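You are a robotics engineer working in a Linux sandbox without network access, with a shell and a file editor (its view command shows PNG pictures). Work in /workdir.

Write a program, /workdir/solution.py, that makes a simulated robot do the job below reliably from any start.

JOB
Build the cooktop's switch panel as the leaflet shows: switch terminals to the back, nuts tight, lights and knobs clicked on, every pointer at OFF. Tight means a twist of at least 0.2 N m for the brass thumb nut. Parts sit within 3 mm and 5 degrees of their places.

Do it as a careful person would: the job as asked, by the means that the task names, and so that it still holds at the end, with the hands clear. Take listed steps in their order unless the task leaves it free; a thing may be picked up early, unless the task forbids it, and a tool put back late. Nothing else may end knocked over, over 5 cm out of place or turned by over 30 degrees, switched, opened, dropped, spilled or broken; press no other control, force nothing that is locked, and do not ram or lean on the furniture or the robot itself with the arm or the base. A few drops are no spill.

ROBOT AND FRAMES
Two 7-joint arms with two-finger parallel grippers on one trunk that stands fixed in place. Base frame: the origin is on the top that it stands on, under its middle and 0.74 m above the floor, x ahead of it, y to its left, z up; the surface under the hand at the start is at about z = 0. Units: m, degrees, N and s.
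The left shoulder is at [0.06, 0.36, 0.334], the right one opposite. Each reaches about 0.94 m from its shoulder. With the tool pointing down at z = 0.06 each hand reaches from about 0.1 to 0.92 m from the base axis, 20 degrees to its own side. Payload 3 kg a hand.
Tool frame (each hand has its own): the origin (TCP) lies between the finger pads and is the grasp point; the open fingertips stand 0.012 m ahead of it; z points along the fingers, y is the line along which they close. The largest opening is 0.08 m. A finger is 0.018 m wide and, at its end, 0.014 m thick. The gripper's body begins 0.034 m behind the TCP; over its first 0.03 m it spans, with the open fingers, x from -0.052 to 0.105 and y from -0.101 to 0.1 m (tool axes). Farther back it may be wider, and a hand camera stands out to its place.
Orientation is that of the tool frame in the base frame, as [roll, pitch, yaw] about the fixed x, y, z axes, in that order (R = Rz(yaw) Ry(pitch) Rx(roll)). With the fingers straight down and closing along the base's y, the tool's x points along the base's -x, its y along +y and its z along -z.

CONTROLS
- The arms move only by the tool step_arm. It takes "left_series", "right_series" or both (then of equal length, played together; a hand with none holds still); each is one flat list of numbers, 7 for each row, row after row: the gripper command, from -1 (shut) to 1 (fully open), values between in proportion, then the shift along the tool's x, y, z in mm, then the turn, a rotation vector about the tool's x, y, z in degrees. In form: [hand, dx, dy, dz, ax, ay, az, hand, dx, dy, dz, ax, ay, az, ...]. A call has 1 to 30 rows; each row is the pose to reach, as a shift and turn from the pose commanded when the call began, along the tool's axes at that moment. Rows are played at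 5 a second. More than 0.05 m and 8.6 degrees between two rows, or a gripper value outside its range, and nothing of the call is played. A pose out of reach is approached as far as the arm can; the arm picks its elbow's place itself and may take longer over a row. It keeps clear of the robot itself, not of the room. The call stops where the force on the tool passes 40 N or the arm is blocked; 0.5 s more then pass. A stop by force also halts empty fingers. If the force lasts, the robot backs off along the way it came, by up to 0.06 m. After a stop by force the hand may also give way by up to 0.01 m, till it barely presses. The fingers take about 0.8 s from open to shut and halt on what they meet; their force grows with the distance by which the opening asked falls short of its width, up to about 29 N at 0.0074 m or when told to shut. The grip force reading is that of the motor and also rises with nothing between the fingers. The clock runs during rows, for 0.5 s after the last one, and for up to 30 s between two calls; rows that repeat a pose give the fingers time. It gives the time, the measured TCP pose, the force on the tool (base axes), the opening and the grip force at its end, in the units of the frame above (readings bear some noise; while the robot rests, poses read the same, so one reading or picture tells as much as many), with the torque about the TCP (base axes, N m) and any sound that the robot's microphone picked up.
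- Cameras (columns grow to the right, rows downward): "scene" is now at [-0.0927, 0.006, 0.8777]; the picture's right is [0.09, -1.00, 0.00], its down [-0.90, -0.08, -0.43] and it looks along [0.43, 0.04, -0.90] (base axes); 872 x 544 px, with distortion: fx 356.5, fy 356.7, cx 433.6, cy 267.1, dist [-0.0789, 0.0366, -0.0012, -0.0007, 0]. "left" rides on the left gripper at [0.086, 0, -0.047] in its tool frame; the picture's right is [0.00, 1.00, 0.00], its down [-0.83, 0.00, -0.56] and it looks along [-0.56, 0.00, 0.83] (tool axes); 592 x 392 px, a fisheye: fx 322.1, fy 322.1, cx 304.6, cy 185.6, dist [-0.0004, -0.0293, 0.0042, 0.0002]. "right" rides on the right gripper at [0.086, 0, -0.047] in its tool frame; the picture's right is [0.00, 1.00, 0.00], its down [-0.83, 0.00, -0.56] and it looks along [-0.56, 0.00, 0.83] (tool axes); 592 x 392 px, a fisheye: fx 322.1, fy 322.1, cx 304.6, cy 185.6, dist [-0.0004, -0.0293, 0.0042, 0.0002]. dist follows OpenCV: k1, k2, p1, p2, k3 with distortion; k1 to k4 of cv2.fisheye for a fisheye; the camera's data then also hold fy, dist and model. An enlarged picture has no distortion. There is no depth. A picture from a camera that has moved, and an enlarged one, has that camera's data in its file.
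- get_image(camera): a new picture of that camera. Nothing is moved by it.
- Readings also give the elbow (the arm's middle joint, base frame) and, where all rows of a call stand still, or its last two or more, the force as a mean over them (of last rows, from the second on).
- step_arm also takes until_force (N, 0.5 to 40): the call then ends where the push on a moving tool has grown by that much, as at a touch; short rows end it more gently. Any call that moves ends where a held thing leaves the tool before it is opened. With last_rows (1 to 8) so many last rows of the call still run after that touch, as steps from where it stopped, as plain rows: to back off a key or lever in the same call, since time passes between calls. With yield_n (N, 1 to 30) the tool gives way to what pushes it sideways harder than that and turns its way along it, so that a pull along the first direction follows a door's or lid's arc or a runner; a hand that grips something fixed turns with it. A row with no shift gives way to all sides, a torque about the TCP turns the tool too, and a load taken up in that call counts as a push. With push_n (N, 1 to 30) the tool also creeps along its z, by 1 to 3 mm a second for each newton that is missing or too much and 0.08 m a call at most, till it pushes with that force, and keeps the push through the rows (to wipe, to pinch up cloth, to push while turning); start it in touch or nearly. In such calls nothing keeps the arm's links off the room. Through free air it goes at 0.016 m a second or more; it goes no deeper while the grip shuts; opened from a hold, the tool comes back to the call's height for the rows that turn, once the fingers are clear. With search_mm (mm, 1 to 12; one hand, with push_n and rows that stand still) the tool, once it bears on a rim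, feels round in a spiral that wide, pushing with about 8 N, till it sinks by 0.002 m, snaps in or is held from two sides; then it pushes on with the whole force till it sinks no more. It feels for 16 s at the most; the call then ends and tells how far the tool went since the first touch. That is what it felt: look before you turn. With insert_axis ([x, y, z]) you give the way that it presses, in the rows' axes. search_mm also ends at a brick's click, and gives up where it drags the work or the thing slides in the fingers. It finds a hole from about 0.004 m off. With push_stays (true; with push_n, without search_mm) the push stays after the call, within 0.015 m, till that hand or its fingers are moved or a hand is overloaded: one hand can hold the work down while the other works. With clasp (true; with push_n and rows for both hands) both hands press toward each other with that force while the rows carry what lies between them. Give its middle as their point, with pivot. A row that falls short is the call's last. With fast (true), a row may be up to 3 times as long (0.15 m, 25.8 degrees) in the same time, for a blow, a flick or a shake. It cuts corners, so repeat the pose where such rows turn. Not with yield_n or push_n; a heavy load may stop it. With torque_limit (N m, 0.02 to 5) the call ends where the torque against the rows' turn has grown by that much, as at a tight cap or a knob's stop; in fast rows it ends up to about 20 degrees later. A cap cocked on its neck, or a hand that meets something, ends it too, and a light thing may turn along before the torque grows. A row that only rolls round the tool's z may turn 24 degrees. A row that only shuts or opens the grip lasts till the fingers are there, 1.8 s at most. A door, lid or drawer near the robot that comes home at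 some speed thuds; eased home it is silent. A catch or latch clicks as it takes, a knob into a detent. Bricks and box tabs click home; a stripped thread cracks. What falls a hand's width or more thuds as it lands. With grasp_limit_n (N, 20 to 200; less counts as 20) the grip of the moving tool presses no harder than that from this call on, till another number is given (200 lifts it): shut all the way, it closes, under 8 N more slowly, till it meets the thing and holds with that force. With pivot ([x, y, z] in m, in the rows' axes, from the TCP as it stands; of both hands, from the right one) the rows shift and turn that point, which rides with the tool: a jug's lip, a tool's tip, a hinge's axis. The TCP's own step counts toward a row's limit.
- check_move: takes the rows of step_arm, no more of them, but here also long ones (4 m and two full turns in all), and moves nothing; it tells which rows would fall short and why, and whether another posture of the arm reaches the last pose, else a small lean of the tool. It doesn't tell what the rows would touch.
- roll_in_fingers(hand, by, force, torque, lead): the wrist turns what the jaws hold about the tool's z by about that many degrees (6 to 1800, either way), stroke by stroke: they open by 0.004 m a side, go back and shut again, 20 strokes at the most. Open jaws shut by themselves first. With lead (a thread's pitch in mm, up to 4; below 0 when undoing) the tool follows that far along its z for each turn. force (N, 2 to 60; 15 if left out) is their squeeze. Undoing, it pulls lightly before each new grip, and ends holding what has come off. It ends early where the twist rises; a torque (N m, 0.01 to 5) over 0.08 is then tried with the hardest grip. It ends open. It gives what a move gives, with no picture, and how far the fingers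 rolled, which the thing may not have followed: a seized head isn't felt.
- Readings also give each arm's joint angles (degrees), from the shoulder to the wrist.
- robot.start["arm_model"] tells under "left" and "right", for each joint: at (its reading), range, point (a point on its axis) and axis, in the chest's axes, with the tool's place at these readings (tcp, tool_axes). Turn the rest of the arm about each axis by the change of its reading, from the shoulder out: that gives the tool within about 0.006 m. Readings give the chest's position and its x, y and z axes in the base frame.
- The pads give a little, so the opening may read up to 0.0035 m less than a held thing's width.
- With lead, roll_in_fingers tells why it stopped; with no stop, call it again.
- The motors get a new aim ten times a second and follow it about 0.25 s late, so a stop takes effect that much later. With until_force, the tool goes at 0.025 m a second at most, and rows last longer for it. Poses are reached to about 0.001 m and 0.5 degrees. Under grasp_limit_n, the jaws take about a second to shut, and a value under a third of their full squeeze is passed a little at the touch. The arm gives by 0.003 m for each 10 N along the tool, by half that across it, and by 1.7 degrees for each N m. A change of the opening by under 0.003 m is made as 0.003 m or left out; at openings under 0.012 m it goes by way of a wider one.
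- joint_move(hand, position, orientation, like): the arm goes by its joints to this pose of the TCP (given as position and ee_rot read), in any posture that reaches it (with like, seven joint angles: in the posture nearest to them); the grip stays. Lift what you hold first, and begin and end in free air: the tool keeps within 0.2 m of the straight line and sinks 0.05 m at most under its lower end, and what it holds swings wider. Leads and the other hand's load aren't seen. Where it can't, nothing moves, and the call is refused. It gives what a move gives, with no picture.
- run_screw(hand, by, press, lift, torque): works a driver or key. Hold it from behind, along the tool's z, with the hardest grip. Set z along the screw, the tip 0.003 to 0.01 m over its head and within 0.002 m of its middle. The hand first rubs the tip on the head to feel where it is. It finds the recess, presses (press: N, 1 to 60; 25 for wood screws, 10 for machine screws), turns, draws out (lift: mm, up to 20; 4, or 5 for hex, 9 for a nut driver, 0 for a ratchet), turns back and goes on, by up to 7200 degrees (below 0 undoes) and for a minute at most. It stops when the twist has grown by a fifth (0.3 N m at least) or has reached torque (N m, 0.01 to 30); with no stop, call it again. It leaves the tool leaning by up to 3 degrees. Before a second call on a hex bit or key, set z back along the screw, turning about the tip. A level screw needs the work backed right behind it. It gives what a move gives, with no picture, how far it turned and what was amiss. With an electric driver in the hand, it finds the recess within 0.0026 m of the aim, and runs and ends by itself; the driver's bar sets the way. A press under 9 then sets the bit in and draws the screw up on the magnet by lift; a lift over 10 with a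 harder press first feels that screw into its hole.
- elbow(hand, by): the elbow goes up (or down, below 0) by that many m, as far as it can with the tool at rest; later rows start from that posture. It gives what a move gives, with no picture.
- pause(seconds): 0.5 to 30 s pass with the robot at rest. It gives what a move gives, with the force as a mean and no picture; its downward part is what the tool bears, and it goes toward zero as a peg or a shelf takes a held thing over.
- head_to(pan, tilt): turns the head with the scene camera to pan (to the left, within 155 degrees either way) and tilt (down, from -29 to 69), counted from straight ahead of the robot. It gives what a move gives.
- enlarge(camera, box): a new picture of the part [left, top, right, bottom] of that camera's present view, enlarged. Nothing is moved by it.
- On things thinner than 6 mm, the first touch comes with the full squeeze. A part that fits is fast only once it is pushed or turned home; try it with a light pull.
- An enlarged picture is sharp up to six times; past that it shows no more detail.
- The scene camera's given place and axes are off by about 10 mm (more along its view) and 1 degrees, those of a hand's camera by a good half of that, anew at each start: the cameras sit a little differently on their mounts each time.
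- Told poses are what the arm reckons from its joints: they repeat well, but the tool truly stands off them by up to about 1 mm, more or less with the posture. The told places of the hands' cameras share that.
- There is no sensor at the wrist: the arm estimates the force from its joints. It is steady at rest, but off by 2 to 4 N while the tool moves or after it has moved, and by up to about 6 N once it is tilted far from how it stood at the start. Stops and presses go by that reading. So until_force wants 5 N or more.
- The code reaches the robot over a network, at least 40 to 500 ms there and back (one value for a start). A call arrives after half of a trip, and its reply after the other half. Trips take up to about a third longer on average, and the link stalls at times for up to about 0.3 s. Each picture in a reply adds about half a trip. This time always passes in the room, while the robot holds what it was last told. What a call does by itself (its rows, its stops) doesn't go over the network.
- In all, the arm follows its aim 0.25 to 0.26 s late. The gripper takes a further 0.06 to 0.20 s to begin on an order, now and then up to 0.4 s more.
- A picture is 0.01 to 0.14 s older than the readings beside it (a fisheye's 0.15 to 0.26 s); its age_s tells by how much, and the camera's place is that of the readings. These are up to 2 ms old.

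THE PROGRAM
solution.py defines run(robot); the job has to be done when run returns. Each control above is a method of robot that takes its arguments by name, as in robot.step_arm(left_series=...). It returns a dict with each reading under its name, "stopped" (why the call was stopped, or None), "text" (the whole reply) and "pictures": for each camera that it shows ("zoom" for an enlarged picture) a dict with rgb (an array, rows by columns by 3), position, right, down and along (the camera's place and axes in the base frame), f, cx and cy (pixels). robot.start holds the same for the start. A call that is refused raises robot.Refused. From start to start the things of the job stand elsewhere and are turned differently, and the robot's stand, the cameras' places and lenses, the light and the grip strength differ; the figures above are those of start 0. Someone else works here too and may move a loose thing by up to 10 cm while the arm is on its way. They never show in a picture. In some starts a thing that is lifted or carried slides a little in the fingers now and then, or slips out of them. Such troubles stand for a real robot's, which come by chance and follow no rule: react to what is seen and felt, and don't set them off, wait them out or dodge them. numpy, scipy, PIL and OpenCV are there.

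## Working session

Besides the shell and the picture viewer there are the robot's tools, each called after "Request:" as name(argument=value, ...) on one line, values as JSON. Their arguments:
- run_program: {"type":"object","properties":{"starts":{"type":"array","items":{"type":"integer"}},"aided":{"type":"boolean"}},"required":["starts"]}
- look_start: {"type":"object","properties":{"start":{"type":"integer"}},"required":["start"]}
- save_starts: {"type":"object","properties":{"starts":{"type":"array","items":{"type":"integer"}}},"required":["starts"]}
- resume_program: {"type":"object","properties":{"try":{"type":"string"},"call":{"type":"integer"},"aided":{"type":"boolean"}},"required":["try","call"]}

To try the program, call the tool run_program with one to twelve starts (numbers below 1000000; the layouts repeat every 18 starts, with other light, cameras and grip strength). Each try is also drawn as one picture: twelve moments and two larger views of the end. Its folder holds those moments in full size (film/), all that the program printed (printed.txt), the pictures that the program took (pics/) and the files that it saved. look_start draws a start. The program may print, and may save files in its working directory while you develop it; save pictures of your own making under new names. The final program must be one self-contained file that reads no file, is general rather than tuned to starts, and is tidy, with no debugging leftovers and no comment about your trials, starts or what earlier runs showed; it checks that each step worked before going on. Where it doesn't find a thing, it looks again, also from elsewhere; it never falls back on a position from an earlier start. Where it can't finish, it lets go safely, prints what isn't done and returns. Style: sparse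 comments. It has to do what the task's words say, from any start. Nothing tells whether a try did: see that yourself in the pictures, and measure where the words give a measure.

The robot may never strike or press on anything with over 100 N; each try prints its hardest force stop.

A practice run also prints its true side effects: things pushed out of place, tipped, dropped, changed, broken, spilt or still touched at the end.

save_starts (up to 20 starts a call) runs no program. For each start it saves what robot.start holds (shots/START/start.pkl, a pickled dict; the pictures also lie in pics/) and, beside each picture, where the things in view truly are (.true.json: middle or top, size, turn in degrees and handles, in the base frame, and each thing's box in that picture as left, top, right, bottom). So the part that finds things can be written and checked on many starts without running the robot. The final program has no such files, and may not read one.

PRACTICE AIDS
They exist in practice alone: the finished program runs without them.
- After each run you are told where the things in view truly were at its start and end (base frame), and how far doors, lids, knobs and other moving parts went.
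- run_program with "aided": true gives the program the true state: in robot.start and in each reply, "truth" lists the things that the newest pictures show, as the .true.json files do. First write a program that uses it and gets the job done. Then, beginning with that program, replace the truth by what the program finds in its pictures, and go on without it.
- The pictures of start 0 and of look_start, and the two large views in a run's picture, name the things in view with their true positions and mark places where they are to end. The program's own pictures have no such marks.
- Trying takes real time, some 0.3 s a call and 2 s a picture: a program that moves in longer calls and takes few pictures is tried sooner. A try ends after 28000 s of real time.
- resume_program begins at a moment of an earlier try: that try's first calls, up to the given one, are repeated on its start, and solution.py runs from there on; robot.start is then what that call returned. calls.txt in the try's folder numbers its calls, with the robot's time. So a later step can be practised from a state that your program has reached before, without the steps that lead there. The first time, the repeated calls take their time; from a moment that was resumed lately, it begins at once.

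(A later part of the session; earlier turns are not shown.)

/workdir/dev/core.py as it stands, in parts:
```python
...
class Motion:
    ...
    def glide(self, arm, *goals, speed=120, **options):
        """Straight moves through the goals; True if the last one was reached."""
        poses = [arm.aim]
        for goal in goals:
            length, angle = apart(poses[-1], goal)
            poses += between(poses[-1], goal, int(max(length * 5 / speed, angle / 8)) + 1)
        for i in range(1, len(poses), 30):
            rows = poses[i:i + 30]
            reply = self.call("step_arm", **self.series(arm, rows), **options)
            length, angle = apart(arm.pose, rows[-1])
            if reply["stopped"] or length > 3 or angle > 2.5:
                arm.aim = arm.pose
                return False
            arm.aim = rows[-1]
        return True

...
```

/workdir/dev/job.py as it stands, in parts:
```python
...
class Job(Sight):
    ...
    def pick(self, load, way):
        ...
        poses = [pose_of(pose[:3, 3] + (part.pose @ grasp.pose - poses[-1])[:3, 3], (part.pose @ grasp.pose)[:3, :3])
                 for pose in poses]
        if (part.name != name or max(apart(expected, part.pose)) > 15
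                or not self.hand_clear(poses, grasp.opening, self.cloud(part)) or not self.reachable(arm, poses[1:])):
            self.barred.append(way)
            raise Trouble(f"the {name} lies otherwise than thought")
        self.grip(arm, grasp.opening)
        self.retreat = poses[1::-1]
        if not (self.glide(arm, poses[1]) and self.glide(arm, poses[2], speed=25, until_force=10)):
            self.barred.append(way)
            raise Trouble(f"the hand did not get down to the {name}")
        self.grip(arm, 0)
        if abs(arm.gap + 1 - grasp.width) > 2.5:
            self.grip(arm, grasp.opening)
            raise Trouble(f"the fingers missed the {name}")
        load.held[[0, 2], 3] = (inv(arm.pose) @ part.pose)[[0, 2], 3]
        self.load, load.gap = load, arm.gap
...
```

Request:
run_program(starts=[1,2,4,6], aided=true)

```text
start 1: the program ran to its end; ended at 1439 s after 664 calls; force stops 0; side effects: none; picture: runs/032_start1/film.png
truly, at the start (base frame, m): brown burner switch middle [0.303, 0.395, 0.026], turned -88.0 degrees; white burner switch middle [0.168, 0.486, 0.026], turned -91.0 degrees; brown burner switch middle [0.388, 0.382, 0.026], turned 160.0 degrees; white burner switch middle [0.32, 0.489, 0.026], turned 11.0 degrees; dial plate middle [0.407, 0.163, 0.018], turned -90.0 degrees; dial ring middle [0.51, 0.076, 0.005], turned 110.0 degrees; dial ring middle [0.183, -0.196, 0.005], turned 68.0 degrees; dial ring middle [0.403, -0.335, 0.005], turned -95.0 degrees; dial ring middle [0.171, 0.075, 0.005], turned 140.0 degrees; brass thumb nut middle [0.279, -0.306, 0.008], turned 173.0 degrees; brass thumb nut middle [0.282, -0.214, 0.008], turned -67.0 degrees; red pilot light middle [0.513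, 0.463, 0.006], turned 5.0 degrees; orange pilot light middle [0.423, 0.484, 0.007], turned 169.0 degrees; burner knob middle [0.388, -0.103, 0.012], turned -143.0 degrees; burner knob middle [0.428, -0.193, 0.012], turned -68.0 degrees; burner knob middle [0.457, -0.106, 0.012], turned 143.0 degrees
truly, at the end (base frame, m): brown burner switch middle [0.308, 0.103, 0.041], turned -90.0 degrees; white burner switch middle [0.307, 0.036, 0.041], turned -90.0 degrees; brown burner switch middle [0.308, 0.235, 0.041], turned -90.0 degrees; white burner switch middle [0.308, 0.169, 0.041], turned -90.0 degrees; dial plate middle [0.303, 0.136, 0.043], turned -90.0 degrees; dial ring middle [0.303, 0.103, 0.049], turned 104.0 degrees; dial ring middle [0.303, 0.037, 0.049], turned 98.0 degrees; dial ring middle [0.303, 0.235, 0.049], turned 145.0 degrees; dial ring middle [0.304, 0.168, 0.049], turned 137.0 degrees; brass thumb nut middle [0.303, -0.017, 0.052], turned 126.0 degrees; brass thumb nut middle [0.303, 0.287, 0.052], turned 19.0 degrees; red pilot light middle [0.32, 0.202, 0.043], turned -40.0 degrees; orange pilot light middle [0.32, 0.07, 0.043], turned -23.0 degrees; burner knob middle [0.303, 0.103, 0.066], turned -90.0 degrees; burner knob middle [0.304, 0.169, 0.066], turned -90.0 degrees; burner knob middle [0.413, 0.002, 0.012], turned 99.0 degrees
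Trying again: joint_move was refused: it found no way there; nothing moved.
Trying again: the left arm does not get to the seat of the brown switch at +99 mm.
Trying again: the left arm does not get to the seat of the brown switch at +99 mm.
Trying again: the white switch at +33 mm has turned in the fingers.
Trying again: joint_move was refused: it found no way there; nothing moved.
Trying again: the left arm would fall short.
Trying again: the left arm would fall short.
Trying again: the white switch lies otherwise than thought.
Trying again: the ring at +99 mm slid on its way in.
Trying again: a part slipped out of the fingers.
A look failed: joint_move was refused: it found no way there; nothing moved.
FAILED LookupError('no knob was found')
done at 1438.5

start 2: the program ran to its end; ended at 1267 s after 369 calls; force stops 0; side effects: none; picture: runs/032_start2/film.png
truly, at the start (base frame, m): brown burner switch middle [0.146, -0.219, 0.026], turned 110.0 degrees; white burner switch middle [0.287, -0.16, 0.026], turned -132.0 degrees; brown burner switch middle [0.399, -0.228, 0.026], turned 77.0 degrees; white burner switch middle [0.369, -0.065, 0.026], turned -69.0 degrees; dial plate middle [0.454, -0.494, 0.018], turned -100.0 degrees; dial ring middle [0.196, -0.918, 0.005], turned -43.0 degrees; dial ring middle [0.19, -0.628, 0.005], turned -6.0 degrees; dial ring middle [0.269, -0.811, 0.005], turned -36.0 degrees; dial ring middle [0.308, -0.962, 0.005], turned -7.0 degrees; brass thumb nut middle [0.179, -0.842, 0.008], turned -134.0 degrees; brass thumb nut middle [0.276, -0.875, 0.008], turned -30.0 degrees; red pilot light middle [0.415, -0.135, 0.007], turned 127.0 degrees; orange pilot light middle [0.458, -0.285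, 0.007], turned -120.0 degrees; burner knob middle [0.37, -0.72, 0.012], turned -67.0 degrees; burner knob middle [0.458, -0.815, 0.012], turned 39.0 degrees; burner knob middle [0.514, -0.734, 0.012], turned -161.0 degrees
truly, at the end (base frame, m): brown burner switch middle [0.308, -0.366, 0.041], turned -90.0 degrees; white burner switch middle [0.308, -0.564, 0.041], turned -90.0 degrees; brown burner switch middle [0.308, -0.498, 0.041], turned -90.0 degrees; white burner switch middle [0.308, -0.432, 0.041], turned -90.0 degrees; dial plate middle [0.304, -0.464, 0.043], turned -90.0 degrees; dial ring middle [0.196, -0.918, 0.005], turned -43.0 degrees; dial ring middle [0.19, -0.628, 0.005], turned -6.0 degrees; dial ring middle [0.269, -0.811, 0.005], turned -36.0 degrees; dial ring middle [0.308, -0.962, 0.005], turned -7.0 degrees; brass thumb nut middle [0.304, -0.617, 0.052], turned 61.0 degrees; brass thumb nut middle [0.303, -0.313, 0.052], turned 65.0 degrees; red pilot light middle [0.415, -0.135, 0.007], turned 127.0 degrees; orange pilot light middle [0.473, -0.29, 0.007], turned -30.0 degrees; burner knob middle [0.37, -0.72, 0.012], turned -67.0 degrees; burner knob middle [0.458, -0.815, 0.012], turned 39.0 degrees; burner knob middle [0.514, -0.734, 0.012], turned -161.0 degrees
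Trying again: a part slipped out of the fingers.
Trying again: the left arm would fall short.
Trying again: the left arm would fall short.
Trying again: the left arm would fall short.
Trying again: the left arm would fall short.
Trying again: joint_move was refused: it found no way there; nothing moved.
Trying again: the nut at +152 mm has turned in the fingers.
Trying again: a part slipped out of the fingers.
Trying again: the nut at -152 mm did not get tight.
FAILED LookupError('no nut was found')
done at 1266.3

start 4: the program ran to its end; ended at 1315 s after 420 calls; force stops 3, the hardest at 59 N; side effects: panel nut is still touched; picture: runs/032_start4/film.png
truly, at the start (base frame, m): brown burner switch middle [0.307, 0.306, 0.026], turned -94.0 degrees; white burner switch middle [0.196, 0.403, 0.026], turned -14.0 degrees; brown burner switch middle [0.395, 0.283, 0.026], turned 74.0 degrees; white burner switch middle [0.331, 0.401, 0.026], turned -14.0 degrees; dial plate middle [0.454, 0.035, 0.018], turned -85.0 degrees; dial ring middle [0.386, -0.333, 0.005], turned -7.0 degrees; dial ring middle [0.203, -0.183, 0.005], turned -20.0 degrees; dial ring middle [0.181, -0.069, 0.005], turned -102.0 degrees; dial ring middle [0.235, -0.283, 0.005], turned 62.0 degrees; brass thumb nut middle [0.231, -0.361, 0.008], turned 102.0 degrees; brass thumb nut middle [0.338, -0.434, 0.008], turned 95.0 degrees; red pilot light middle [0.574, 0.335, 0.007], turned 115.0 degrees; orange pilot light middle [0.528, 0.302, 0.007], turned -50.0 degrees; burner knob middle [0.315, -0.257, 0.012], turned -101.0 degrees; burner knob middle [0.381, -0.248, 0.012], turned 166.0 degrees; burner knob middle [0.441, -0.257, 0.012], turned 97.0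 degrees
truly, at the end (base frame, m): brown burner switch middle [0.308, 0.134, 0.041], turned -90.0 degrees; white burner switch middle [0.307, -0.064, 0.041], turned -90.0 degrees; brown burner switch middle [0.307, 0.002, 0.041], turned -90.0 degrees; white burner switch middle [0.308, 0.067, 0.041], turned -90.0 degrees; dial plate middle [0.303, 0.034, 0.043], turned -90.0 degrees; dial ring middle [0.386, -0.333, 0.005], turned -7.0 degrees; dial ring middle [0.203, -0.183, 0.005], turned -20.0 degrees; dial ring middle [0.181, -0.069, 0.005], turned -102.0 degrees; dial ring middle [0.235, -0.283, 0.005], turned 62.0 degrees; brass thumb nut middle [0.303, 0.187, 0.052], turned -93.0 degrees; brass thumb nut middle [0.301, 0.189, 0.067], turned 165.0 degrees; red pilot light middle [0.574, 0.335, 0.007], turned 115.0 degrees; orange pilot light middle [0.528, 0.302, 0.007], turned -50.0 degrees; burner knob middle [0.315, -0.257, 0.012], turned -101.0 degrees; burner knob middle [0.381, -0.248, 0.012], turned 166.0 degrees; burner knob middle [0.441, -0.257, 0.012], turned 97.0 degrees
Trying again: joint_move was refused: it found no way there; nothing moved.
Trying again: the left arm would fall short.
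Trying again: the left arm would fall short.
Trying again: the nut at +152 mm slid on its way in.
Trying again: the nut at +152 mm did not get tight.
Trying again: the nut at +152 mm did not go in.
Trying again: the nut at +152 mm did not go in.
Trying again: the nut at +152 mm did not go in.
Trying again: the nut at +152 mm did not go in.
Trying again: the nut at +152 mm did not go in.
Trying again: the nut at +152 mm did not go in.
Trying again: the nut at +152 mm did not go in.
Trying again: the nut at +152 mm did not go in.
Trying again: the nut at +152 mm did not go in.
Trying again: the nut at +152 mm did not go in.
FAILED LookupError('too many troubles')
done at 1314.5

start 6: the program ran to its end; ended at 1040 s after 606 calls; force stops 0; side effects: none; picture: runs/032_start6/film.png
truly, at the start (base frame, m): brown burner switch middle [0.195, 0.186, 0.026], turned -33.0 degrees; white burner switch middle [0.281, 0.309, 0.026], turned -124.0 degrees; brown burner switch middle [0.305, 0.238, 0.026], turned -92.0 degrees; white burner switch middle [0.393, 0.254, 0.026], turned -101.0 degrees; dial plate middle [0.413, -0.065, 0.018], turned -89.0 degrees; dial ring middle [0.075, -0.119, 0.005], turned 18.0 degrees; dial ring middle [0.127, -0.204, 0.005], turned 84.0 degrees; dial ring middle [0.379, -0.466, 0.005], turned -70.0 degrees; dial ring middle [0.514, -0.094, 0.005], turned 65.0 degrees; brass thumb nut middle [0.272, -0.526, 0.008], turned -151.0 degrees; brass thumb nut middle [0.345, -0.545, 0.008], turned -8.0 degrees; red pilot light middle [0.369, 0.163, 0.006], turned 171.0 degrees; orange pilot light middle [0.521, 0.122, 0.006], turned -4.0 degrees; burner knob middle [0.363, -0.325, 0.012], turned 177.0 degrees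; burner knob middle [0.502, -0.425, 0.012], turned -167.0 degrees; burner knob middle [0.524, -0.279, 0.012], turned -120.0 degrees
truly, at the end (base frame, m): brown burner switch middle [0.308, 0.035, 0.041], turned -90.0 degrees; white burner switch middle [0.308, -0.164, 0.041], turned -90.0 degrees; brown burner switch middle [0.308, -0.098, 0.041], turned -90.0 degrees; white burner switch middle [0.308, -0.032, 0.041], turned -90.0 degrees; dial plate middle [0.303, -0.064, 0.043], turned -90.0 degrees; dial ring middle [0.075, -0.119, 0.005], turned 18.0 degrees; dial ring middle [0.304, -0.032, 0.049], turned 113.0 degrees; dial ring middle [0.304, -0.098, 0.049], turned 19.0 degrees; dial ring middle [0.303, 0.035, 0.049], turned 36.0 degrees; brass thumb nut middle [0.303, -0.217, 0.052], turned -167.0 degrees; brass thumb nut middle [0.303, 0.087, 0.052], turned 17.0 degrees; red pilot light middle [0.32, 0.002, 0.043], turned 51.0 degrees; orange pilot light middle [0.321, -0.13, 0.043], turned -35.0 degrees; burner knob middle [0.363, -0.325, 0.012], turned 177.0 degrees; burner knob middle [0.502, -0.425, 0.012], turned -167.0 degrees; burner knob middle [0.524, -0.279, 0.012], turned -120.0 degrees
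Trying again: the nut is not where it was.
Trying again: the orange light at -66 mm has turned in the fingers.
Trying again: joint_move was refused: it found no way there; nothing moved.
Trying again: joint_move was refused: it found no way there; nothing moved.
Trying again: joint_move was refused: it found no way there; nothing moved.
Trying again: joint_move was refused: it found no way there; nothing moved.
Trying again: joint_move was refused: it found no way there; nothing moved.
Trying again: joint_move was refused: it found no way there; nothing moved.
Trying again: joint_move was refused: it found no way there; nothing moved.
Trying again: joint_move was refused: it found no way there; nothing moved.
Trying again: joint_move was refused: it found no way there; nothing moved.
Trying again: joint_move was refused: it found no way there; nothing moved.
Trying again: the ring is not where it was.
Trying again: joint_move was refused: it found no way there; nothing moved.
Trying again: joint_move was refused: it found no way there; nothing moved.
FAILED LookupError('too many troubles')
done at 1039.0
```

```bash
cd /workdir; cat > dev/lg.py <<'E'
import sys,glob,re
# lg.py RUN FROM TO [width]: log lines of these calls, compact
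f=glob.glob('/workdir/runs/%s*/log.txt'%sys.argv[1])[0];a,b=int(sys.argv[2]),int(sys.argv[3]);w=int(sys.argv[4]) if len(sys.argv)>4 else 200
for l in open(f):
    m=re.match(r'\[(\d+) ',l)
    if m and a<=int(m[1])<=b and 'enlarge' not in l:
        l=re.sub(r'\s+',' ',l).replace('[ ','[').replace('. ',' ').replace('.]',']').replace("'",'').replace('step_arm','st').replace('joint_move','jm').replace('until_force','uf')
        l=re.sub(r'insert_axis: \[[^]]*\]','',l);l=re.sub(r'stopped in row \d+ \(\w+ hand\): ','',l)
        if 'jm' in l: l=re.sub(r'F \[.*Tz \S+','',l)
        print(l[:w])
E
for s in 1 2 4 6; do echo == $s; grep -h "LOAD\|DROP" runs/032_start$s/log.txt | python -c "
import sys,re
for l in sys.stdin:
    m=re.findall(r'\[([^]]*)\]',l)
    if 'DROP' in l or max(abs(float(x)) for g in m[1:4] for x in g.split())>2.4 : print(re.sub(r'\s+',' ',l).replace('[ ','[')[:210])
"; done
```

```text
== 1
[74 162s] ## LOAD brown switch 0.28 [-2.1 0.7 3.4 -0. ] 0.61 [-0.5 0.9 7.8 -0. ] 0.65 [-1.1 0.8 8.6 3.7] true-est [-1.2 0.2 -7.1] yaw 0.3 
[112 219s] ## LOAD white switch 0.48 [0.3 0.5 0.2 0. ] 0.61 [2.1 0.2 1.7 0. ] 0.71 [1.2 0.4 1.4 -5.6] true-est [1.9 0.4 -1.7] yaw 0.3 
[137 258s] ## LOAD brown switch 0.58 [-0.1 -0.3 0.6 -0. ] 0.58 [-0.1 -0.3 0.6 -0. ] 0.60 [0.1 -0.3 -1.3 -4.3] true-est [0.8 0.9 0.3] yaw 0.2 
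[414 1035s] ## LOAD ring 0.77 [1.6 -0.1 -1.2 0. ] 0.77 [1.6 -0.1 -1.2 0. ] 0.36 [1.2 -0.8 2.3 -23.2] true-est [0.7 -0.4 0.8] yaw -5.8 
[421 1048s] ## LOAD ring 0.79 [-2. -1.7 1.8 -0. ] 0.79 [-2. -1.7 1.8 -0. ] 0.47 [-1. -1.6 5. -12.6] true-est [-5.2 0.1 -1.5] yaw -5.0 
[424 1054s] ## LOAD ring 0.57 [-2.3 -1.3 0.7 -0. ] 0.57 [-2.3 -1.3 0.7 -0. ] 0.55 [-2.5 -1.4 0.8 -0.3] true-est [-2.3 0.1 0.1] yaw -4.9 
[443 1096s] ## LOAD ring 0.83 [-1.2 0.3 0.3 -0. ] 0.83 [-1.2 0.3 0.3 -0. ] 0.46 [-0.8 0.7 4.3 -12.9] true-est [-1.2 -0.1 0.3] yaw -130.1 
[560 1300s] ## LOAD knob 0.77 [-0.8 -0.2 2.9 -0. ] 0.78 [-0.9 -0.2 3. -0. ] 0.77 [-0.8 -0.2 2.9 0.9] true-est [0.8 -0.2 -2.4] yaw -0.2 
[580 1330s] DROP a part slipped out of the fingers [304.05 36.8 117.3 ] [56. 10. 2. 144. -1. 26. -121.] [array([198. , 876.7, 518.3]), array([420.9, 8.3, 164.6])] 
== 2
[79 179s] DROP a part slipped out of the fingers [415.37 -319.03 334.06] [61. 35. 2. 71. 2. 63. -68.] [array([415.5, -277.9, 199.6]), array([185.2, -895.1, 466.7])] 
[113 255s] ## LOAD brown switch 0.59 [0.3 0.6 2.1 0. ] 0.48 [3.1 0.5 1.5 0. ] 0.70 [1.3 0.6 2.4 -3. ] true-est [-2.2 0.3 -2.2] yaw 0.5 
[205 416s] ## LOAD plate 0.79 [-4.2 0. 1.8 -0. ] 0.80 [-4.5 0. 1.7 -0. ] 0.81 [-4.7 -0. 1.8 -0.2] true-est [0.5 5.9 -3.1] yaw 0.1 
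[228 452s] ## LOAD nut 0.21 [0.9 0.5 -0. -0. ] 0.78 [-0. -0.1 6. -0. ] 0.89 [1.9 -0.2 4.8 3.1] true-est [-1.2 -1.3 -5.4] yaw -44.9 
[230 457s] DROP a part slipped out of the fingers [304.98 -312.63 114.35] [-65. 13. 86. 157. 146. -23. -158.] [array([198.2, 876.4, 518.1]), array([306.2, -316.1, 115.3])] 
[290 674s] ## LOAD nut 0.51 [-0.1 0.4 0.2 0. ] 0.44 [2.7 0.2 1.5 0. ] 0.44 [7.9 -0. -5.3 -12.9] true-est [-0.5 0.1 -0.5] yaw -39.0 
== 4
[218 408s] ## LOAD nut 0.66 [2.3 -0.4 -1.1 0. ] 0.66 [2.6 -0.4 -1.3 0. ] 0.92 [-0.6 -0.3 0.3 -4. ] true-est [1. -0.4 0.6] yaw -166.9 
== 6
[85 144s] ## LOAD white switch 0.68 [-0. 0.2 0.6 0. ] 0.68 [-0. 0.2 0.6 0. ] 0.68 [-0.7 0.2 1.3 4.4] true-est [-0.2 -0.2 -0.1] yaw 0.2 
[130 201s] ## LOAD white switch 0.71 [0.7 0.2 0.1 0. ] 0.59 [2.8 0.3 -1.5 0. ] 0.62 [2.3 0.3 -1.4 -0.9] true-est [-1.6 0.4 1.4] yaw 0.1 
[269 702s] ## LOAD red light 0.63 [1.3 -0.2 -0.2 0. ] 0.63 [3.7 -0.2 -1.4 0. ] 0.66 [2.9 -0.2 -1.1 2.8] true-est [0.3 -0.4 -0.7] yaw -131.1 
[313 770s] ## LOAD orange light 0.99 [-2.5 0.4 1.6 -0. ] 0.98 [-3.2 0.4 2.2 -0. ] 0.91 [0.3 0.4 0.2 16.9] true-est [0.1 -0.7 0.2] yaw -178.4 
[333 795s] ## LOAD orange light 0.65 [-0.2 0.9 0. 0. ] 0.64 [-4.2 0.8 2.5 0. ] 0.86 [-3.2 0.8 0.9 -8.8] true-est [0.4 -0.6 -0.8] yaw 165.4 
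```

```bash
cd /workdir; python dev/lg.py 032_start2 72 90 230; echo ...; python dev/lg.py 032_start2 220 300 190 | grep -v "TEXT\|NOTE"; cp runs/032_start1/pics/$(ls runs/032_start1/pics | grep zoom.png | tail -1) /tmp/a.png
```

```text
[73 171s] st l [404.1 -229.1 102.9] gap 56.0 F [0.7 0 -2.2] Tz 0.11 
[74 172s] st l [402.7 -227.5 53.4] gap 56.0 F [1.4 -1 -1.6] Tz 0.19 
[75 174s] st l {uf: 10} [402.9 -227.9 23.5] gap 56.0 F [2.2 -1 -1.1] Tz -0.06 
[76 176s] st l [402.9 -227.9 23.7] gap 39.5 F [2.3 -1.1 -1.1] Tz -0.05 
[77 176s] ## GRASPED brown switch 0.51 [0.2 -0.6 -1 -0 ] true-est [0.7 -0.1 0.5] yaw -0.5 
[78 179s] st l [403.1 -227.7 103.3] gap 39.5 F [0.3 0.1 -1.9] Tz 0.02 
[79 179s] DROP a part slipped out of the fingers [415.37 -319.03 334.06] [61 35 2 71 2 63 -68] [array([415.5, -277.9, 199.6]), array([185.2, -895.1, 466.7])] 
[79 179s] ## RECOVER a part slipped out of the fingers 
[80 183s] st l [401.5 -226 99.3] gap 0.0 F [2.4 -0.9 -1.8] Tz 0.04 
[80 183s] ## PICK brown switch False left [151.51 -218.19] cost 52 staging None 
[81 188s] jm r [202.6 -907.7 323.1] gap 80.0  J[52 -14 -127 108 -2 72 2] 
[82 194s] jm l [189.7 -158.6 102.9] gap 0.0  J[74 20 2 131 -1 29 96] 
[83 194s] check_move left hand would fall short: row 1, 2 (row 1: the arm would meet the robots body; short by 0.012 m and 0.0 degrees; no clear posture reaches the last pose from here; it does with the tool turned by [-14.0, -5.0
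[83 194s] ## RECOVER the left arm would fall short 
[83 194s] ## PICK brown switch False left [151.51 -218.19] cost 55 staging None 
[84 197s] jm l [185.6 -159.8 102.8] gap 0.0  J[52 22 22 130 14 30 79] 
[85 197s] check_move left hand would fall short: row 2 (row 2: the arm would meet the robots body; short by 0.026 m and 0.0 degrees; no clear posture reaches the last pose from here; it does with the tool turned by [-14.0, -5.0, 4
[85 197s] ## RECOVER the left arm would fall short 
[85 197s] ## PICK brown switch False left [151.51 -218.19] cost 57 staging None 
[86 200s] jm l [199.9 -142.2 103 ] gap 0.0  J[73 18 2 133 -1 28 94] 
[87 200s] check_move left hand would fall short: row 1, 2 (row 1: the arm would meet the robots body; short by 0.012 m and 0.0 degrees; no clear posture reaches the last pose from here; it does with the tool turned by [-14.0, -5.0
[87 200s] ## RECOVER the left arm would fall short 
[87 200s] ## PICK brown switch False left [151.51 -218.19] cost 69 staging None 
[88 203s] jm l [196.1 -142.5 102.6] gap 0.0  J[55 20 18 133 18 30 74] 
[89 203s] check_move left hand would fall short: row 1, 2 (row 1: the arm would meet the robots body; short by 0.003 m and 0.0 degrees; no clear posture reaches the last pose from here; it does with the tool turned by [-14.0, -5.0
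[89 203s] ## RECOVER the left arm would fall short 
[89 203s] ## PICK brown switch False left [151.51 -218.19] cost 69 staging None 
[90 210s] jm l [268.1 -243 217.3] gap 0.0  J[36 22 34 114 6 37 -87] 
...
[220 441s] st r {uf: 10} [179.9 -842 15.4] gap 40.5 F [0.4 -1.5 -0.1] Tz -0.1 
[221 442s] st r [179.9 -842.1 15.5] gap 24.3 F [0.5 -1.6 -0.1] Tz -0.09 
[222 442s] ## GRASPED nut 0.94 [-2.1 -0.7 1.2 -1.6] true-est [-0.5 0.3 0.5] yaw -45.0 
[223 445s] st r [179.7 -842.4 103.3] gap 24.3 F [1.9 -2 -1.2] Tz -0.04 
[224 448s] jm r [536.4 -675.7 211.5] gap 24.3  J[-58 9 29 135 68 10 -134] 
[224 448s] REFUSED jm was refused: it found no way there; nothing moved [303.93 -313.24 109.5 ] [-52 13 72 154 149 -25 -161] [array([198.2, 876.4, 518.3]), array([536.4, -675.7, 211.5])] 
[225 450s] jm r [486.3 -476.8 135.4] gap 24.3  J[-53 10 48 146 103 -6 -141] 
[226 452s] jm r [303.6 -313.4 109.4] gap 24.3  J[-53 14 73 155 147 -25 -159] 
[228 452s] ## LOAD nut 0.21 [0.9 0.5 -0 -0 ] 0.78 [-0 -0.1 6 -0 ] 0.89 [1.9 -0.2 4.8 3.1] true-est [-1.2 -1.3 -5.4] yaw -44.9 
[228 452s] ## RECOVER the nut at +152 mm has turned in the fingers 
[229 457s] st r [234.9 -605.6 104.9] gap 23.9 F [3.2 -1.2 0.4] Tz -0.09 
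[230 457s] DROP a part slipped out of the fingers [304.98 -312.63 114.35] [-65 13 86 157 146 -23 -158] [array([198.2, 876.4, 518.1]), array([306.2, -316.1, 115.3])] 
[230 457s] ## RECOVER a part slipped out of the fingers 
[230 457s] ## PICK nut False right [276.36 -875.93] cost 13 staging None 
[231 463s] jm r [505.8 -589.3 112.6] gap 0.0  J[-66 19 43 141 72 4 -112] 
[232 466s] jm r [276.1 -875.7 103.5] gap 0.0  J[-63 23 -4 125 3 32 -69] 
[234 468s] st r [276.2 -875.6 103.3] gap 80.0 F [1.4 -2 -1 ] Tz 0.03 
[237 470s] st r [276.2 -875.6 103.3] gap 41.0 F [1.3 -2.1 -1 ] Tz 0.04 
[238 472s] st r [276.2 -875.4 45 ] gap 41.0 F [0.6 -2.9 -0.6] Tz -0.05 
[239 474s] st r {uf: 10} [275.9 -875.8 15.4] gap 41.0 F [2.7 -2.6 0.7] Tz -0.19 
[240 475s] st r [275.9 -875.8 15.4] gap 24.9 F [2.6 -2.7 0.7] Tz -0.18 
[241 475s] ## GRASPED nut 0.94 [-1.9 -0.7 0.9 -1.2] true-est [-0 -0.2 0.5] yaw 59.9 
[242 478s] st r [275.4 -875.2 103.2] gap 24.9 F [3.2 -0.7 -0.8] Tz -0.13 
[243 481s] jm r [541.6 -816.1 357.5] gap 24.9  J[-67 7 24 119 44 22 -57] 
[243 481s] REFUSED jm was refused: it found no way there; nothing moved [561.8 -541.12 197.35] [-59 10 48 137 96 -1 -34] [array([198.2, 876.4, 518.1]), array([541.6, -816.1, 357.5])] 
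[244 484s] jm r [589.5 -682.8 280.4] gap 24.9  J[-64 8 37 128 69 10 -45] 
[245 485s] jm r [561.6 -540.6 197.9] gap 24.9  J[-55 9 43 137 95 -0 -33] 
[246 488s] jm r [303.3 -313.8 109.9] gap 24.9  J[-53 13 73 154 149 -25 -11] 
[248 488s] ## LOAD nut 0.90 [-0.1 1.1 0.4 -0 ] 0.89 [-0.1 1.1 0.4 -0 ] 0.90 [0.1 1.1 0.3 0.4] true-est [0.8 -0.1 -0 ] yaw 59.2 
[249 490s] st r [303.4 -312.8 77.3] gap 24.9 F [2.3 -2.3 -0.4] Tz -0.06 
[250 493s] st r {uf: 6} [302.9 -313.2 66.3] gap 24.9 F [0.8 -1.2 -0.3] Tz -0.13 TOUCH 
[251 557s] roll_in_fingers r {by: 1800, lead: 1, torque: 0.15} [303 -312.8 62.7] gap 39.1 F [1.8 -1.7 1.1] Tz -0.02 
[252 618s] roll_in_fingers r {by: 1800, lead: 1, torque: 0.15} [302.9 -312.9 58.6] gap 39.1 F [3.2 -2.5 -0.5] Tz -0.08 
[254 620s] st r [303.2 -313 59.3] gap 39.1 F [3.2 -3.5 0.9] Tz -0.19 
[255 621s] st r [303.3 -312.9 59.2] gap 39.1 F [2.5 -1.9 -0.2] Tz -0.14 
[256 623s] st r [303.3 -312.8 59.2] gap 25.1 F [2.4 -1.4 0.5] Tz -0.12 
[257 624s] st r [303.3 -312.8 59.1] gap 25.1 F [2.5 -2.1 2.1] Tz -0.01 
[258 625s] st r [303.3 -312.8 59.1] gap 25.1 F [2.4 -1.7 -0.1] Tz -0.01 
[259 627s] st r [303.3 -312.8 59.1] gap 24.9 F [2.3 -2.3 0 ] Tz 0.14 
[260 628s] st r [303.3 -312.8 59.1] gap 24.9 F [1.6 -0.3 -1 ] Tz -0.06 
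[261 630s] st r [303.3 -312.8 59.1] gap 24.9 F [1 -0.7 -1.1] Tz -0.06 
[262 631s] st r [303.3 -312.8 59.1] gap 24.9 F [1.8 -3.1 0 ] Tz -0.02 
[263 632s] st r [303.3 -312.8 59.1] gap 24.9 F [2.2 -2.2 1.6] Tz 0.03 
[264 634s] st r [303.3 -312.8 59.1] gap 24.9 F [2.7 -2.6 0 ] Tz -0.04 
[265 635s] st r [303.3 -312.8 59.1] gap 24.9 F [3.6 -4.3 1.9] Tz -0.01 
[266 636s] st r [303.3 -312.8 59.1] gap 24.9 F [3 -2 1] Tz -0.15 
[267 638s] st r [303.3 -313 59 ] gap 37.8 F [3.1 -1.9 -0.1] Tz -0.1 
[268 639s] st r [303.3 -313 59 ] gap 32.9 F [3 -1.9 0 ] Tz -0.13 
[269 643s] st r [303.7 -313.2 109.5] gap 32.9 F [1.8 -1.5 -0.2] Tz -0.2 
[270 644s] st r [303.6 -313.2 109.4] gap 80.0 F [1.9 -1.3 -0.1] Tz -0.2 
[271 644s] ## SEATED nut 0.89 [-0.52 0.1 0 0 0 0 ] true-est [-0.5 0.5 -0.2] yaw 155.1 
[272 646s] pause {seconds: 0.5} 
[272 646s] ## CHECKPOINT 6 call 272 02:13:43 
[272 646s] ## SEARCH nut [306.2 -316.1] 
[273 647s] pause {seconds: 0.5} 
[273 647s] ## CHECKPOINT 6 call 273 02:13:44 
[274 650s] jm r [490.2 -250.9 207.5] gap 80.0  J[-20 -12 40 156 66 16 -3] 
[275 653s] jm r [390.7 -270 353.4] gap 80.0  J[15 -43 3 156 -5 61 -9] 
[276 654s] jm r [333.2 -304.3 236.8] gap 80.0  J[12 -36 0 166 -1 60 -4] 
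[277 654s] ## PICK nut False right [418.99 -340.74] cost 10 staging None 
[278 658s] jm r [418.8 -341.3 103.1] gap 80.0  J[24 -1 -21 163 -0 18 33] 
[282 663s] st r [418.6 -341.3 103 ] gap 41.0 F [2.6 -0.9 -0.6] Tz -0.03 
[283 664s] st r [418.7 -340.9 45.4] gap 41.0 F [2.1 -0.7 0.5] Tz 0.07 
[284 667s] st r {uf: 10} [418.6 -340.8 15.6] gap 41.0 F [3.3 -2.1 0.6] Tz -0.03 
[285 668s] st r [418.4 -340.8 15.6] gap 24.5 F [3.3 -2 0.5] Tz 0.0 
[286 668s] ## GRASPED nut 0.49 [0.2 -0.6 -0.2 -0.2] true-est [-0.2 -0.3 0.5] yaw -38.8 
[287 670s] st r [418.2 -340.3 103.2] gap 24.5 F [0.7 -2.6 -1.6] Tz -0.06 
[288 674s] jm r [303.7 -618.2 109.6] gap 24.5  J[-39 -3 -8 164 -2 19 -16] 
[290 674s] ## LOAD nut 0.51 [-0.1 0.4 0.2 0 ] 0.44 [2.7 0.2 1.5 0 ] 0.44 [7.9 -0 -5.3 -12.9] true-est [-0.5 0.1 -0.5] yaw -39.0 
[291 676s] st r [302.8 -617.7 77.7] gap 24.5 F [2.6 -1.1 -1 ] Tz 0.07 
[292 678s] st r {uf: 6} [303.5 -617.5 64.8] gap 24.5 F [2.5 -1.2 -0.5] Tz 0.01 
[293 740s] roll_in_fingers r {by: 1800, lead: 1, torque: 0.15} [303 -617.1 62.2] gap 38.2 F [3.2 -2.5 -0.2] Tz -0.09 
[294 801s] roll_in_fingers r {by: 1800, lead: 1, torque: 0.15} [302.8 -617.4 61 ] gap 38.2 F [4.5 -1.5 -0.3] Tz -0.08 
[295 860s] roll_in_fingers r {by: 1800, lead: 1, torque: 0.15} [304.2 -617.3 60.7] gap 38.2 F [1.1 -2.3 0.2] Tz 0.08 
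[296 921s] roll_in_fingers r {by: 1800, lead: 1, torque: 0.15} [303.7 -616.4 60.6] gap 38.2 F [2.2 -1.6 0.1] Tz -0.03 
[297 982s] roll_in_fingers r {by: 1800, lead: 1, torque: 0.15} [302.4 -617.1 60.9] gap 38.2 F [1.8 -3.4 -0.1] Tz -0.11 
[298 1044s] roll_in_fingers r {by: 1800, lead: 1, torque: 0.15} [302.4 -617.1 62.1] gap 38.2 F [1.4 -1.7 -0.7] Tz -0.02 
[299 1105s] roll_in_fingers r {by: 1800, lead: 1, torque: 0.15} [303.9 -617.4 60.7] gap 38.2 F [1.9 -1.4 0 ] Tz 0.03 
[300 1166s] roll_in_fingers r {by: 1800, lead: 1, torque: 0.15} [304.2 -616.6 60.7] gap 38.2 F [2.5 -0.2 -1 ] Tz -0.03 
[300 1166s] ## RECOVER the nut at -152 mm did not get tight 
```

```bash
cd /workdir; python dev/lg.py 032_start4 218 290 190 | grep -v "TEXT\|NOTE"; grep -h "force" runs/032_start4/log.txt | grep -v "until_force\|TEXT" | cut -c1-200 | head -5
```

```text
[218 408s] ## LOAD nut 0.66 [2.3 -0.4 -1.1 0 ] 0.66 [2.6 -0.4 -1.3 0 ] 0.92 [-0.6 -0.3 0.3 -4 ] true-est [1 -0.4 0.6] yaw -166.9 
[218 408s] ## RECOVER the nut at +152 mm slid on its way in 
[219 410s] st l [302.3 186.3 109.7] gap 24.3 F [-1.7 -0.9 -3 ] Tz 0.03 
[220 415s] jm l [302.2 186.7 110.2] gap 24.3  J[34 -11 2 172 2 23 4] 
[222 415s] ## LOAD nut 0.94 [0.9 -0.5 -0.3 -0 ] 0.94 [1 -0.5 -0.4 -0 ] 0.95 [0.7 -0.5 -0.2 -0.4] true-est [-1.5 0.5 0.4] yaw -167.0 
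[223 417s] st l [303.1 186.3 77.3] gap 24.3 F [-1.7 -1.3 -0.9] Tz -0.1 
[224 419s] st l {uf: 6} [302.9 186.6 70.5] gap 24.3 F [-0.2 -1.2 -0.9] Tz -0.03 TOUCH 
[225 419s] ## LOAD nut 0.93 [0.1 -0.9 -0 -0 ] 0.93 [0.1 -0.9 -0 -0 ] 0.93 [0.2 -0.9 -0.1 0.2] true-est [-0.4 0.1 0.8] yaw -166.9 
[226 423s] st l {push_n: 8, search_mm: 4, } [304 186.6 65.7] gap 24.0 F [-1.1 -2.4 -0.4] Tz 0.04 it sank and bears again, or is held from two sides 
[227 489s] roll_in_fingers l {by: 1800, lead: 1, torque: 0.15} [303.4 186.5 64.5] gap 38.4 F [-0.9 -0.8 -1.5] Tz -0.06 
[228 554s] roll_in_fingers l {by: 1800, lead: 1, torque: 0.15} [303.6 186.4 66.7] gap 38.1 F [-0.8 -0.9 -1.4] Tz -0.02 
[229 579s] roll_in_fingers l {by: 1800, lead: 1, torque: 0.15} [303.2 186.5 67.1] gap 38.1 F [0.2 -0.6 -1.6] Tz -0.06 the twist at the wrist rose to the torque asked for 
[230 598s] roll_in_fingers l {by: -120, lead: -1, force: 30} [303.7 186.5 67.8] gap 37.8 F [-0.7 -1.5 -1.3] Tz 0.08 
[231 614s] roll_in_fingers l {by: 1800, lead: 1, torque: 0.15} [303.3 186.6 68.5] gap 38.1 F [-1 -1.2 -1.1] Tz -0.01 the twist at the wrist rose to the torque asked for 
[232 625s] roll_in_fingers l {by: -120, lead: -1, force: 30} [303.6 186.5 69.1] gap 37.8 F [0.5 -1.2 -1.7] Tz -0.04 
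[233 642s] roll_in_fingers l {by: 1800, lead: 1, torque: 0.15} [303.3 186.7 69.2] gap 38.1 F [-0.7 -1.4 -2.6] Tz -0.01 the twist at the wrist rose to the torque asked for 
[234 659s] roll_in_fingers l {by: -120, lead: -1, force: 30} [303.6 186.6 69.3] gap 37.8 F [-0.2 -1 -1.6] Tz 0.06 
[235 674s] roll_in_fingers l {by: 1800, lead: 1, torque: 0.15} [304.4 186.2 69.6] gap 38.1 F [-0.8 -2.5 -2 ] Tz -0.13 the twist at the wrist rose to the torque asked for 
[236 700s] roll_in_fingers l {by: -120, lead: -1, force: 30} [303.8 186.8 70.3] gap 37.8 F [-1.3 -1.4 -1.7] Tz -0.1 
[237 722s] roll_in_fingers l {by: 1800, lead: 1, torque: 0.15} [303.6 186.5 69.5] gap 37.8 F [-0.9 -2.9 -1 ] Tz -0.05 the twist at the wrist rose to the torque asked for 
[238 751s] roll_in_fingers l {by: -120, lead: -1, force: 30} [303.6 186.6 69.6] gap 37.8 F [-0.2 -0.8 -1.4] Tz 0.04 
[239 767s] roll_in_fingers l {by: 1800, lead: 1, torque: 0.15} [303.6 187.1 69.9] gap 38.1 F [-1.3 -1.1 -1.6] Tz 0.01 the twist at the wrist rose to the torque asked for 
[240 786s] roll_in_fingers l {by: -120, lead: -1, force: 30} [302.8 186.8 70 ] gap 37.8 F [0 -1.6 -1 ] Tz -0.04 
[240 786s] ## RECOVER the nut at +152 mm did not get tight 
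[241 787s] st l [302.3 186.6 110.2] gap 37.8 F [-0.8 -2.5 -2.6] Tz 0.03 
[241 787s] ## PICK nut False right [336.89 -434.46] cost 83 staging None 
[242 790s] jm l [510.3 504.8 285.6] gap 37.8  J[-26 -11 7 140 5 48 -0] 
[243 794s] jm l [199.4 876.8 518.2] gap 37.8  J[-75 -12 0 108 0 72 -0] 
[244 797s] jm r [392.2 -481 167.3] gap 80.1  J[70 35 -99 149 57 77 36] 
[245 799s] jm r [336.9 -434.3 102.6] gap 80.1  J[100 53 -91 169 82 54 54] 
[249 802s] st r [336.9 -434.4 102.5] gap 41.1 F [1.5 1.6 1.4] Tz 0.01 
[250 803s] st r [337.6 -434.2 45 ] gap 41.1 F [0.6 -1.2 2.8] Tz -0.18 
[251 805s] st r {uf: 10} [337.8 -434.7 15 ] gap 41.1 F [-0.5 -0.3 2.1] Tz -0.03 
[252 806s] st r [337.7 -434.5 15 ] gap 24.6 F [-0.4 -0.2 2 ] Tz -0.02 
[253 806s] ## GRASPED nut 0.94 [-1.8 0.8 0.8 -1.4] true-est [0.2 0.4 0.5] yaw -175.2 
[254 809s] st r [337 -434.5 103.3] gap 24.6 F [1.1 -0.3 -1.8] Tz 0.09 
[255 811s] jm r [490.2 -193.8 201.9] gap 24.6  J[99 30 -93 142 79 75 54] 
[256 813s] jm r [448.6 -33.1 122.2] gap 24.6  J[83 27 -47 125 40 56 19] 
[257 816s] jm r [338.9 257.4 236.7] gap 24.6  J[64 22 2 108 -2 36 -14] 
[258 817s] jm r [303.3 186.2 108.6] gap 24.6  J[64 27 2 117 -2 36 -23] 
[260 817s] ## LOAD nut 0.94 [-0.1 -1.7 0.7 -0 ] 0.94 [-0.2 -1.7 0.7 -0 ] 0.94 [-0.1 -1.7 0.7 0.1] true-est [-0.3 -0.1 -0.1] yaw -175.0 
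[261 819s] st r [303.7 186.3 77 ] gap 24.6 F [-0.6 -1.8 0.7] Tz -0.11 
[262 820s] st r {uf: 6} [303.7 186.9 74.4] gap 24.6 F [-0.3 -0.4 2.6] Tz -0.03 TOUCH 
[263 820s] ## LOAD nut 0.94 [0.5 -1.3 0.3 0 ] 0.94 [0.6 -1.3 0.2 0 ] 0.93 [0.6 -1.3 0.2 0.1] true-est [0.3 -0.8 0.1] yaw -174.9 
[264 838s] st r {push_n: 8, search_mm: 4, } [302.9 187.7 74.3] gap 24.6 F [0.1 -2.6 9.7] Tz -0.08 
[265 855s] st r {push_n: 8, search_mm: 4, } [301.5 188.4 74.2] gap 24.6 F [-1.7 -5.8 10.1] Tz -0.11 
[265 855s] ## RECOVER the nut at +152 mm did not go in 
[266 857s] st r [304.3 186.3 105.4] gap 24.6 F [0 -0.6 -1.5] Tz -0.07 
[267 858s] jm r [303.7 186.4 109.2] gap 24.6  J[63 27 3 117 -2 36 -23] 
[269 858s] ## LOAD nut 0.93 [0.1 -1.6 0.5 0 ] 0.93 [0 -1.6 0.5 0 ] 0.93 [0.2 -1.6 0.4 0.3] true-est [0.3 -0.3 0.3] yaw -174.9 
[270 860s] st r [304 186.4 76.8] gap 24.6 F [-0.6 -1.1 1.2] Tz -0.05 
[271 862s] st r {uf: 6} [304 187 74.1] gap 24.6 F [-0.9 -0.3 2.9] Tz -0.02 TOUCH 
[272 862s] ## LOAD nut 0.93 [0.2 -1.4 0.6 0 ] 0.93 [0.2 -1.4 0.6 0 ] 0.93 [0.3 -1.4 0.5 0.3] true-est [0 -0.9 0.4] yaw -174.9 
[273 880s] st r {push_n: 8, search_mm: 4, } [304.3 186 74 ] gap 24.6 F [3.3 -2.7 9.4] Tz 0.03 
[274 896s] st r {push_n: 8, search_mm: 4, } [304.3 185.5 74 ] gap 24.6 F [3.4 -2 9.2] Tz -0.04 
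[274 896s] ## RECOVER the nut at +152 mm did not go in 
[275 898s] st r [301.4 185.7 105 ] gap 24.6 F [0.4 -1.4 0.1] Tz -0.13 
[276 899s] jm r [303.8 186.4 109.1] gap 24.6  J[64 27 2 117 -2 36 -22] 
[278 899s] ## LOAD nut 0.93 [-0.1 -1 0.5 -0 ] 0.93 [-0.1 -1 0.6 -0 ] 0.93 [0.1 -1 0.4 0.5] true-est [-0.8 -0.3 0.4] yaw -173.9 
[279 901s] st r [303.8 186.4 77.1] gap 24.6 F [-0.3 -0.5 2 ] Tz -0.01 
[280 903s] st r {uf: 6} [303.8 186.9 74.3] gap 24.6 F [-0.1 -1.3 0.3] Tz -0.02 TOUCH 
[281 903s] ## LOAD nut 0.93 [0.2 -1.3 0.6 0 ] 0.94 [0.1 -1.3 0.6 0 ] 0.91 [0.4 -1.3 0.5 0.4] true-est [0.2 -0.8 0.2] yaw -173.9 
[282 920s] st r {push_n: 8, search_mm: 4, } [303 186.5 74.2] gap 24.6 F [0.4 -3.6 9.8] Tz -0.05 
[283 937s] st r {push_n: 8, search_mm: 4, } [301.8 186.9 74.1] gap 24.6 F [-0.2 -5 10.3] Tz 0.04 
[283 937s] ## RECOVER the nut at +152 mm did not go in 
[284 938s] st r [304.2 186.8 105.6] gap 24.6 F [0.8 -0.6 -0.4] Tz -0.09 
[285 941s] jm r [550.1 -109.7 188.4] gap 24.6  J[45 11 -19 129 9 37 38] 
[286 943s] jm r [540.8 -434.1 228.3] gap 24.6  J[25 -4 -38 141 25 39 97] 
[287 945s] jm r [502.8 -415.9 108.6] gap 24.6  J[36 12 -41 147 18 25 100] 
[289 945s] ## LOAD nut 0.93 [-0.3 -0 0.3 -0 ] 0.93 [-0.4 -0 0.4 -0 ] 0.94 [-0.2 -0 0.2 0.4] true-est [0.1 -0.2 -0.1] yaw -174.2 
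[290 947s] st r [502.8 -416.1 40.2] gap 24.6 F [-0.6 -0.2 0.1] Tz -0.05 
[230 598s] roll_in_fingers l {'by': -120, 'lead': -1, 'force': 30} [303.7 186.5  67.8] gap 37.8 F [-0.7 -1.5 -1.3] Tz 0.08  
[232 625s] roll_in_fingers l {'by': -120, 'lead': -1, 'force': 30} [303.6 186.5  69.1] gap 37.8 F [ 0.5 -1.2 -1.7] Tz -0.04  
[234 659s] roll_in_fingers l {'by': -120, 'lead': -1, 'force': 30} [303.6 186.6  69.3] gap 37.8 F [-0.2 -1.  -1.6] Tz 0.06  
[236 700s] roll_in_fingers l {'by': -120, 'lead': -1, 'force': 30} [303.8 186.8  70.3] gap 37.8 F [-1.3 -1.4 -1.7] Tz -0.1  
[238 751s] roll_in_fingers l {'by': -120, 'lead': -1, 'force': 30} [303.6 186.6  69.6] gap 37.8 F [-0.2 -0.8 -1.4] Tz 0.04  
```

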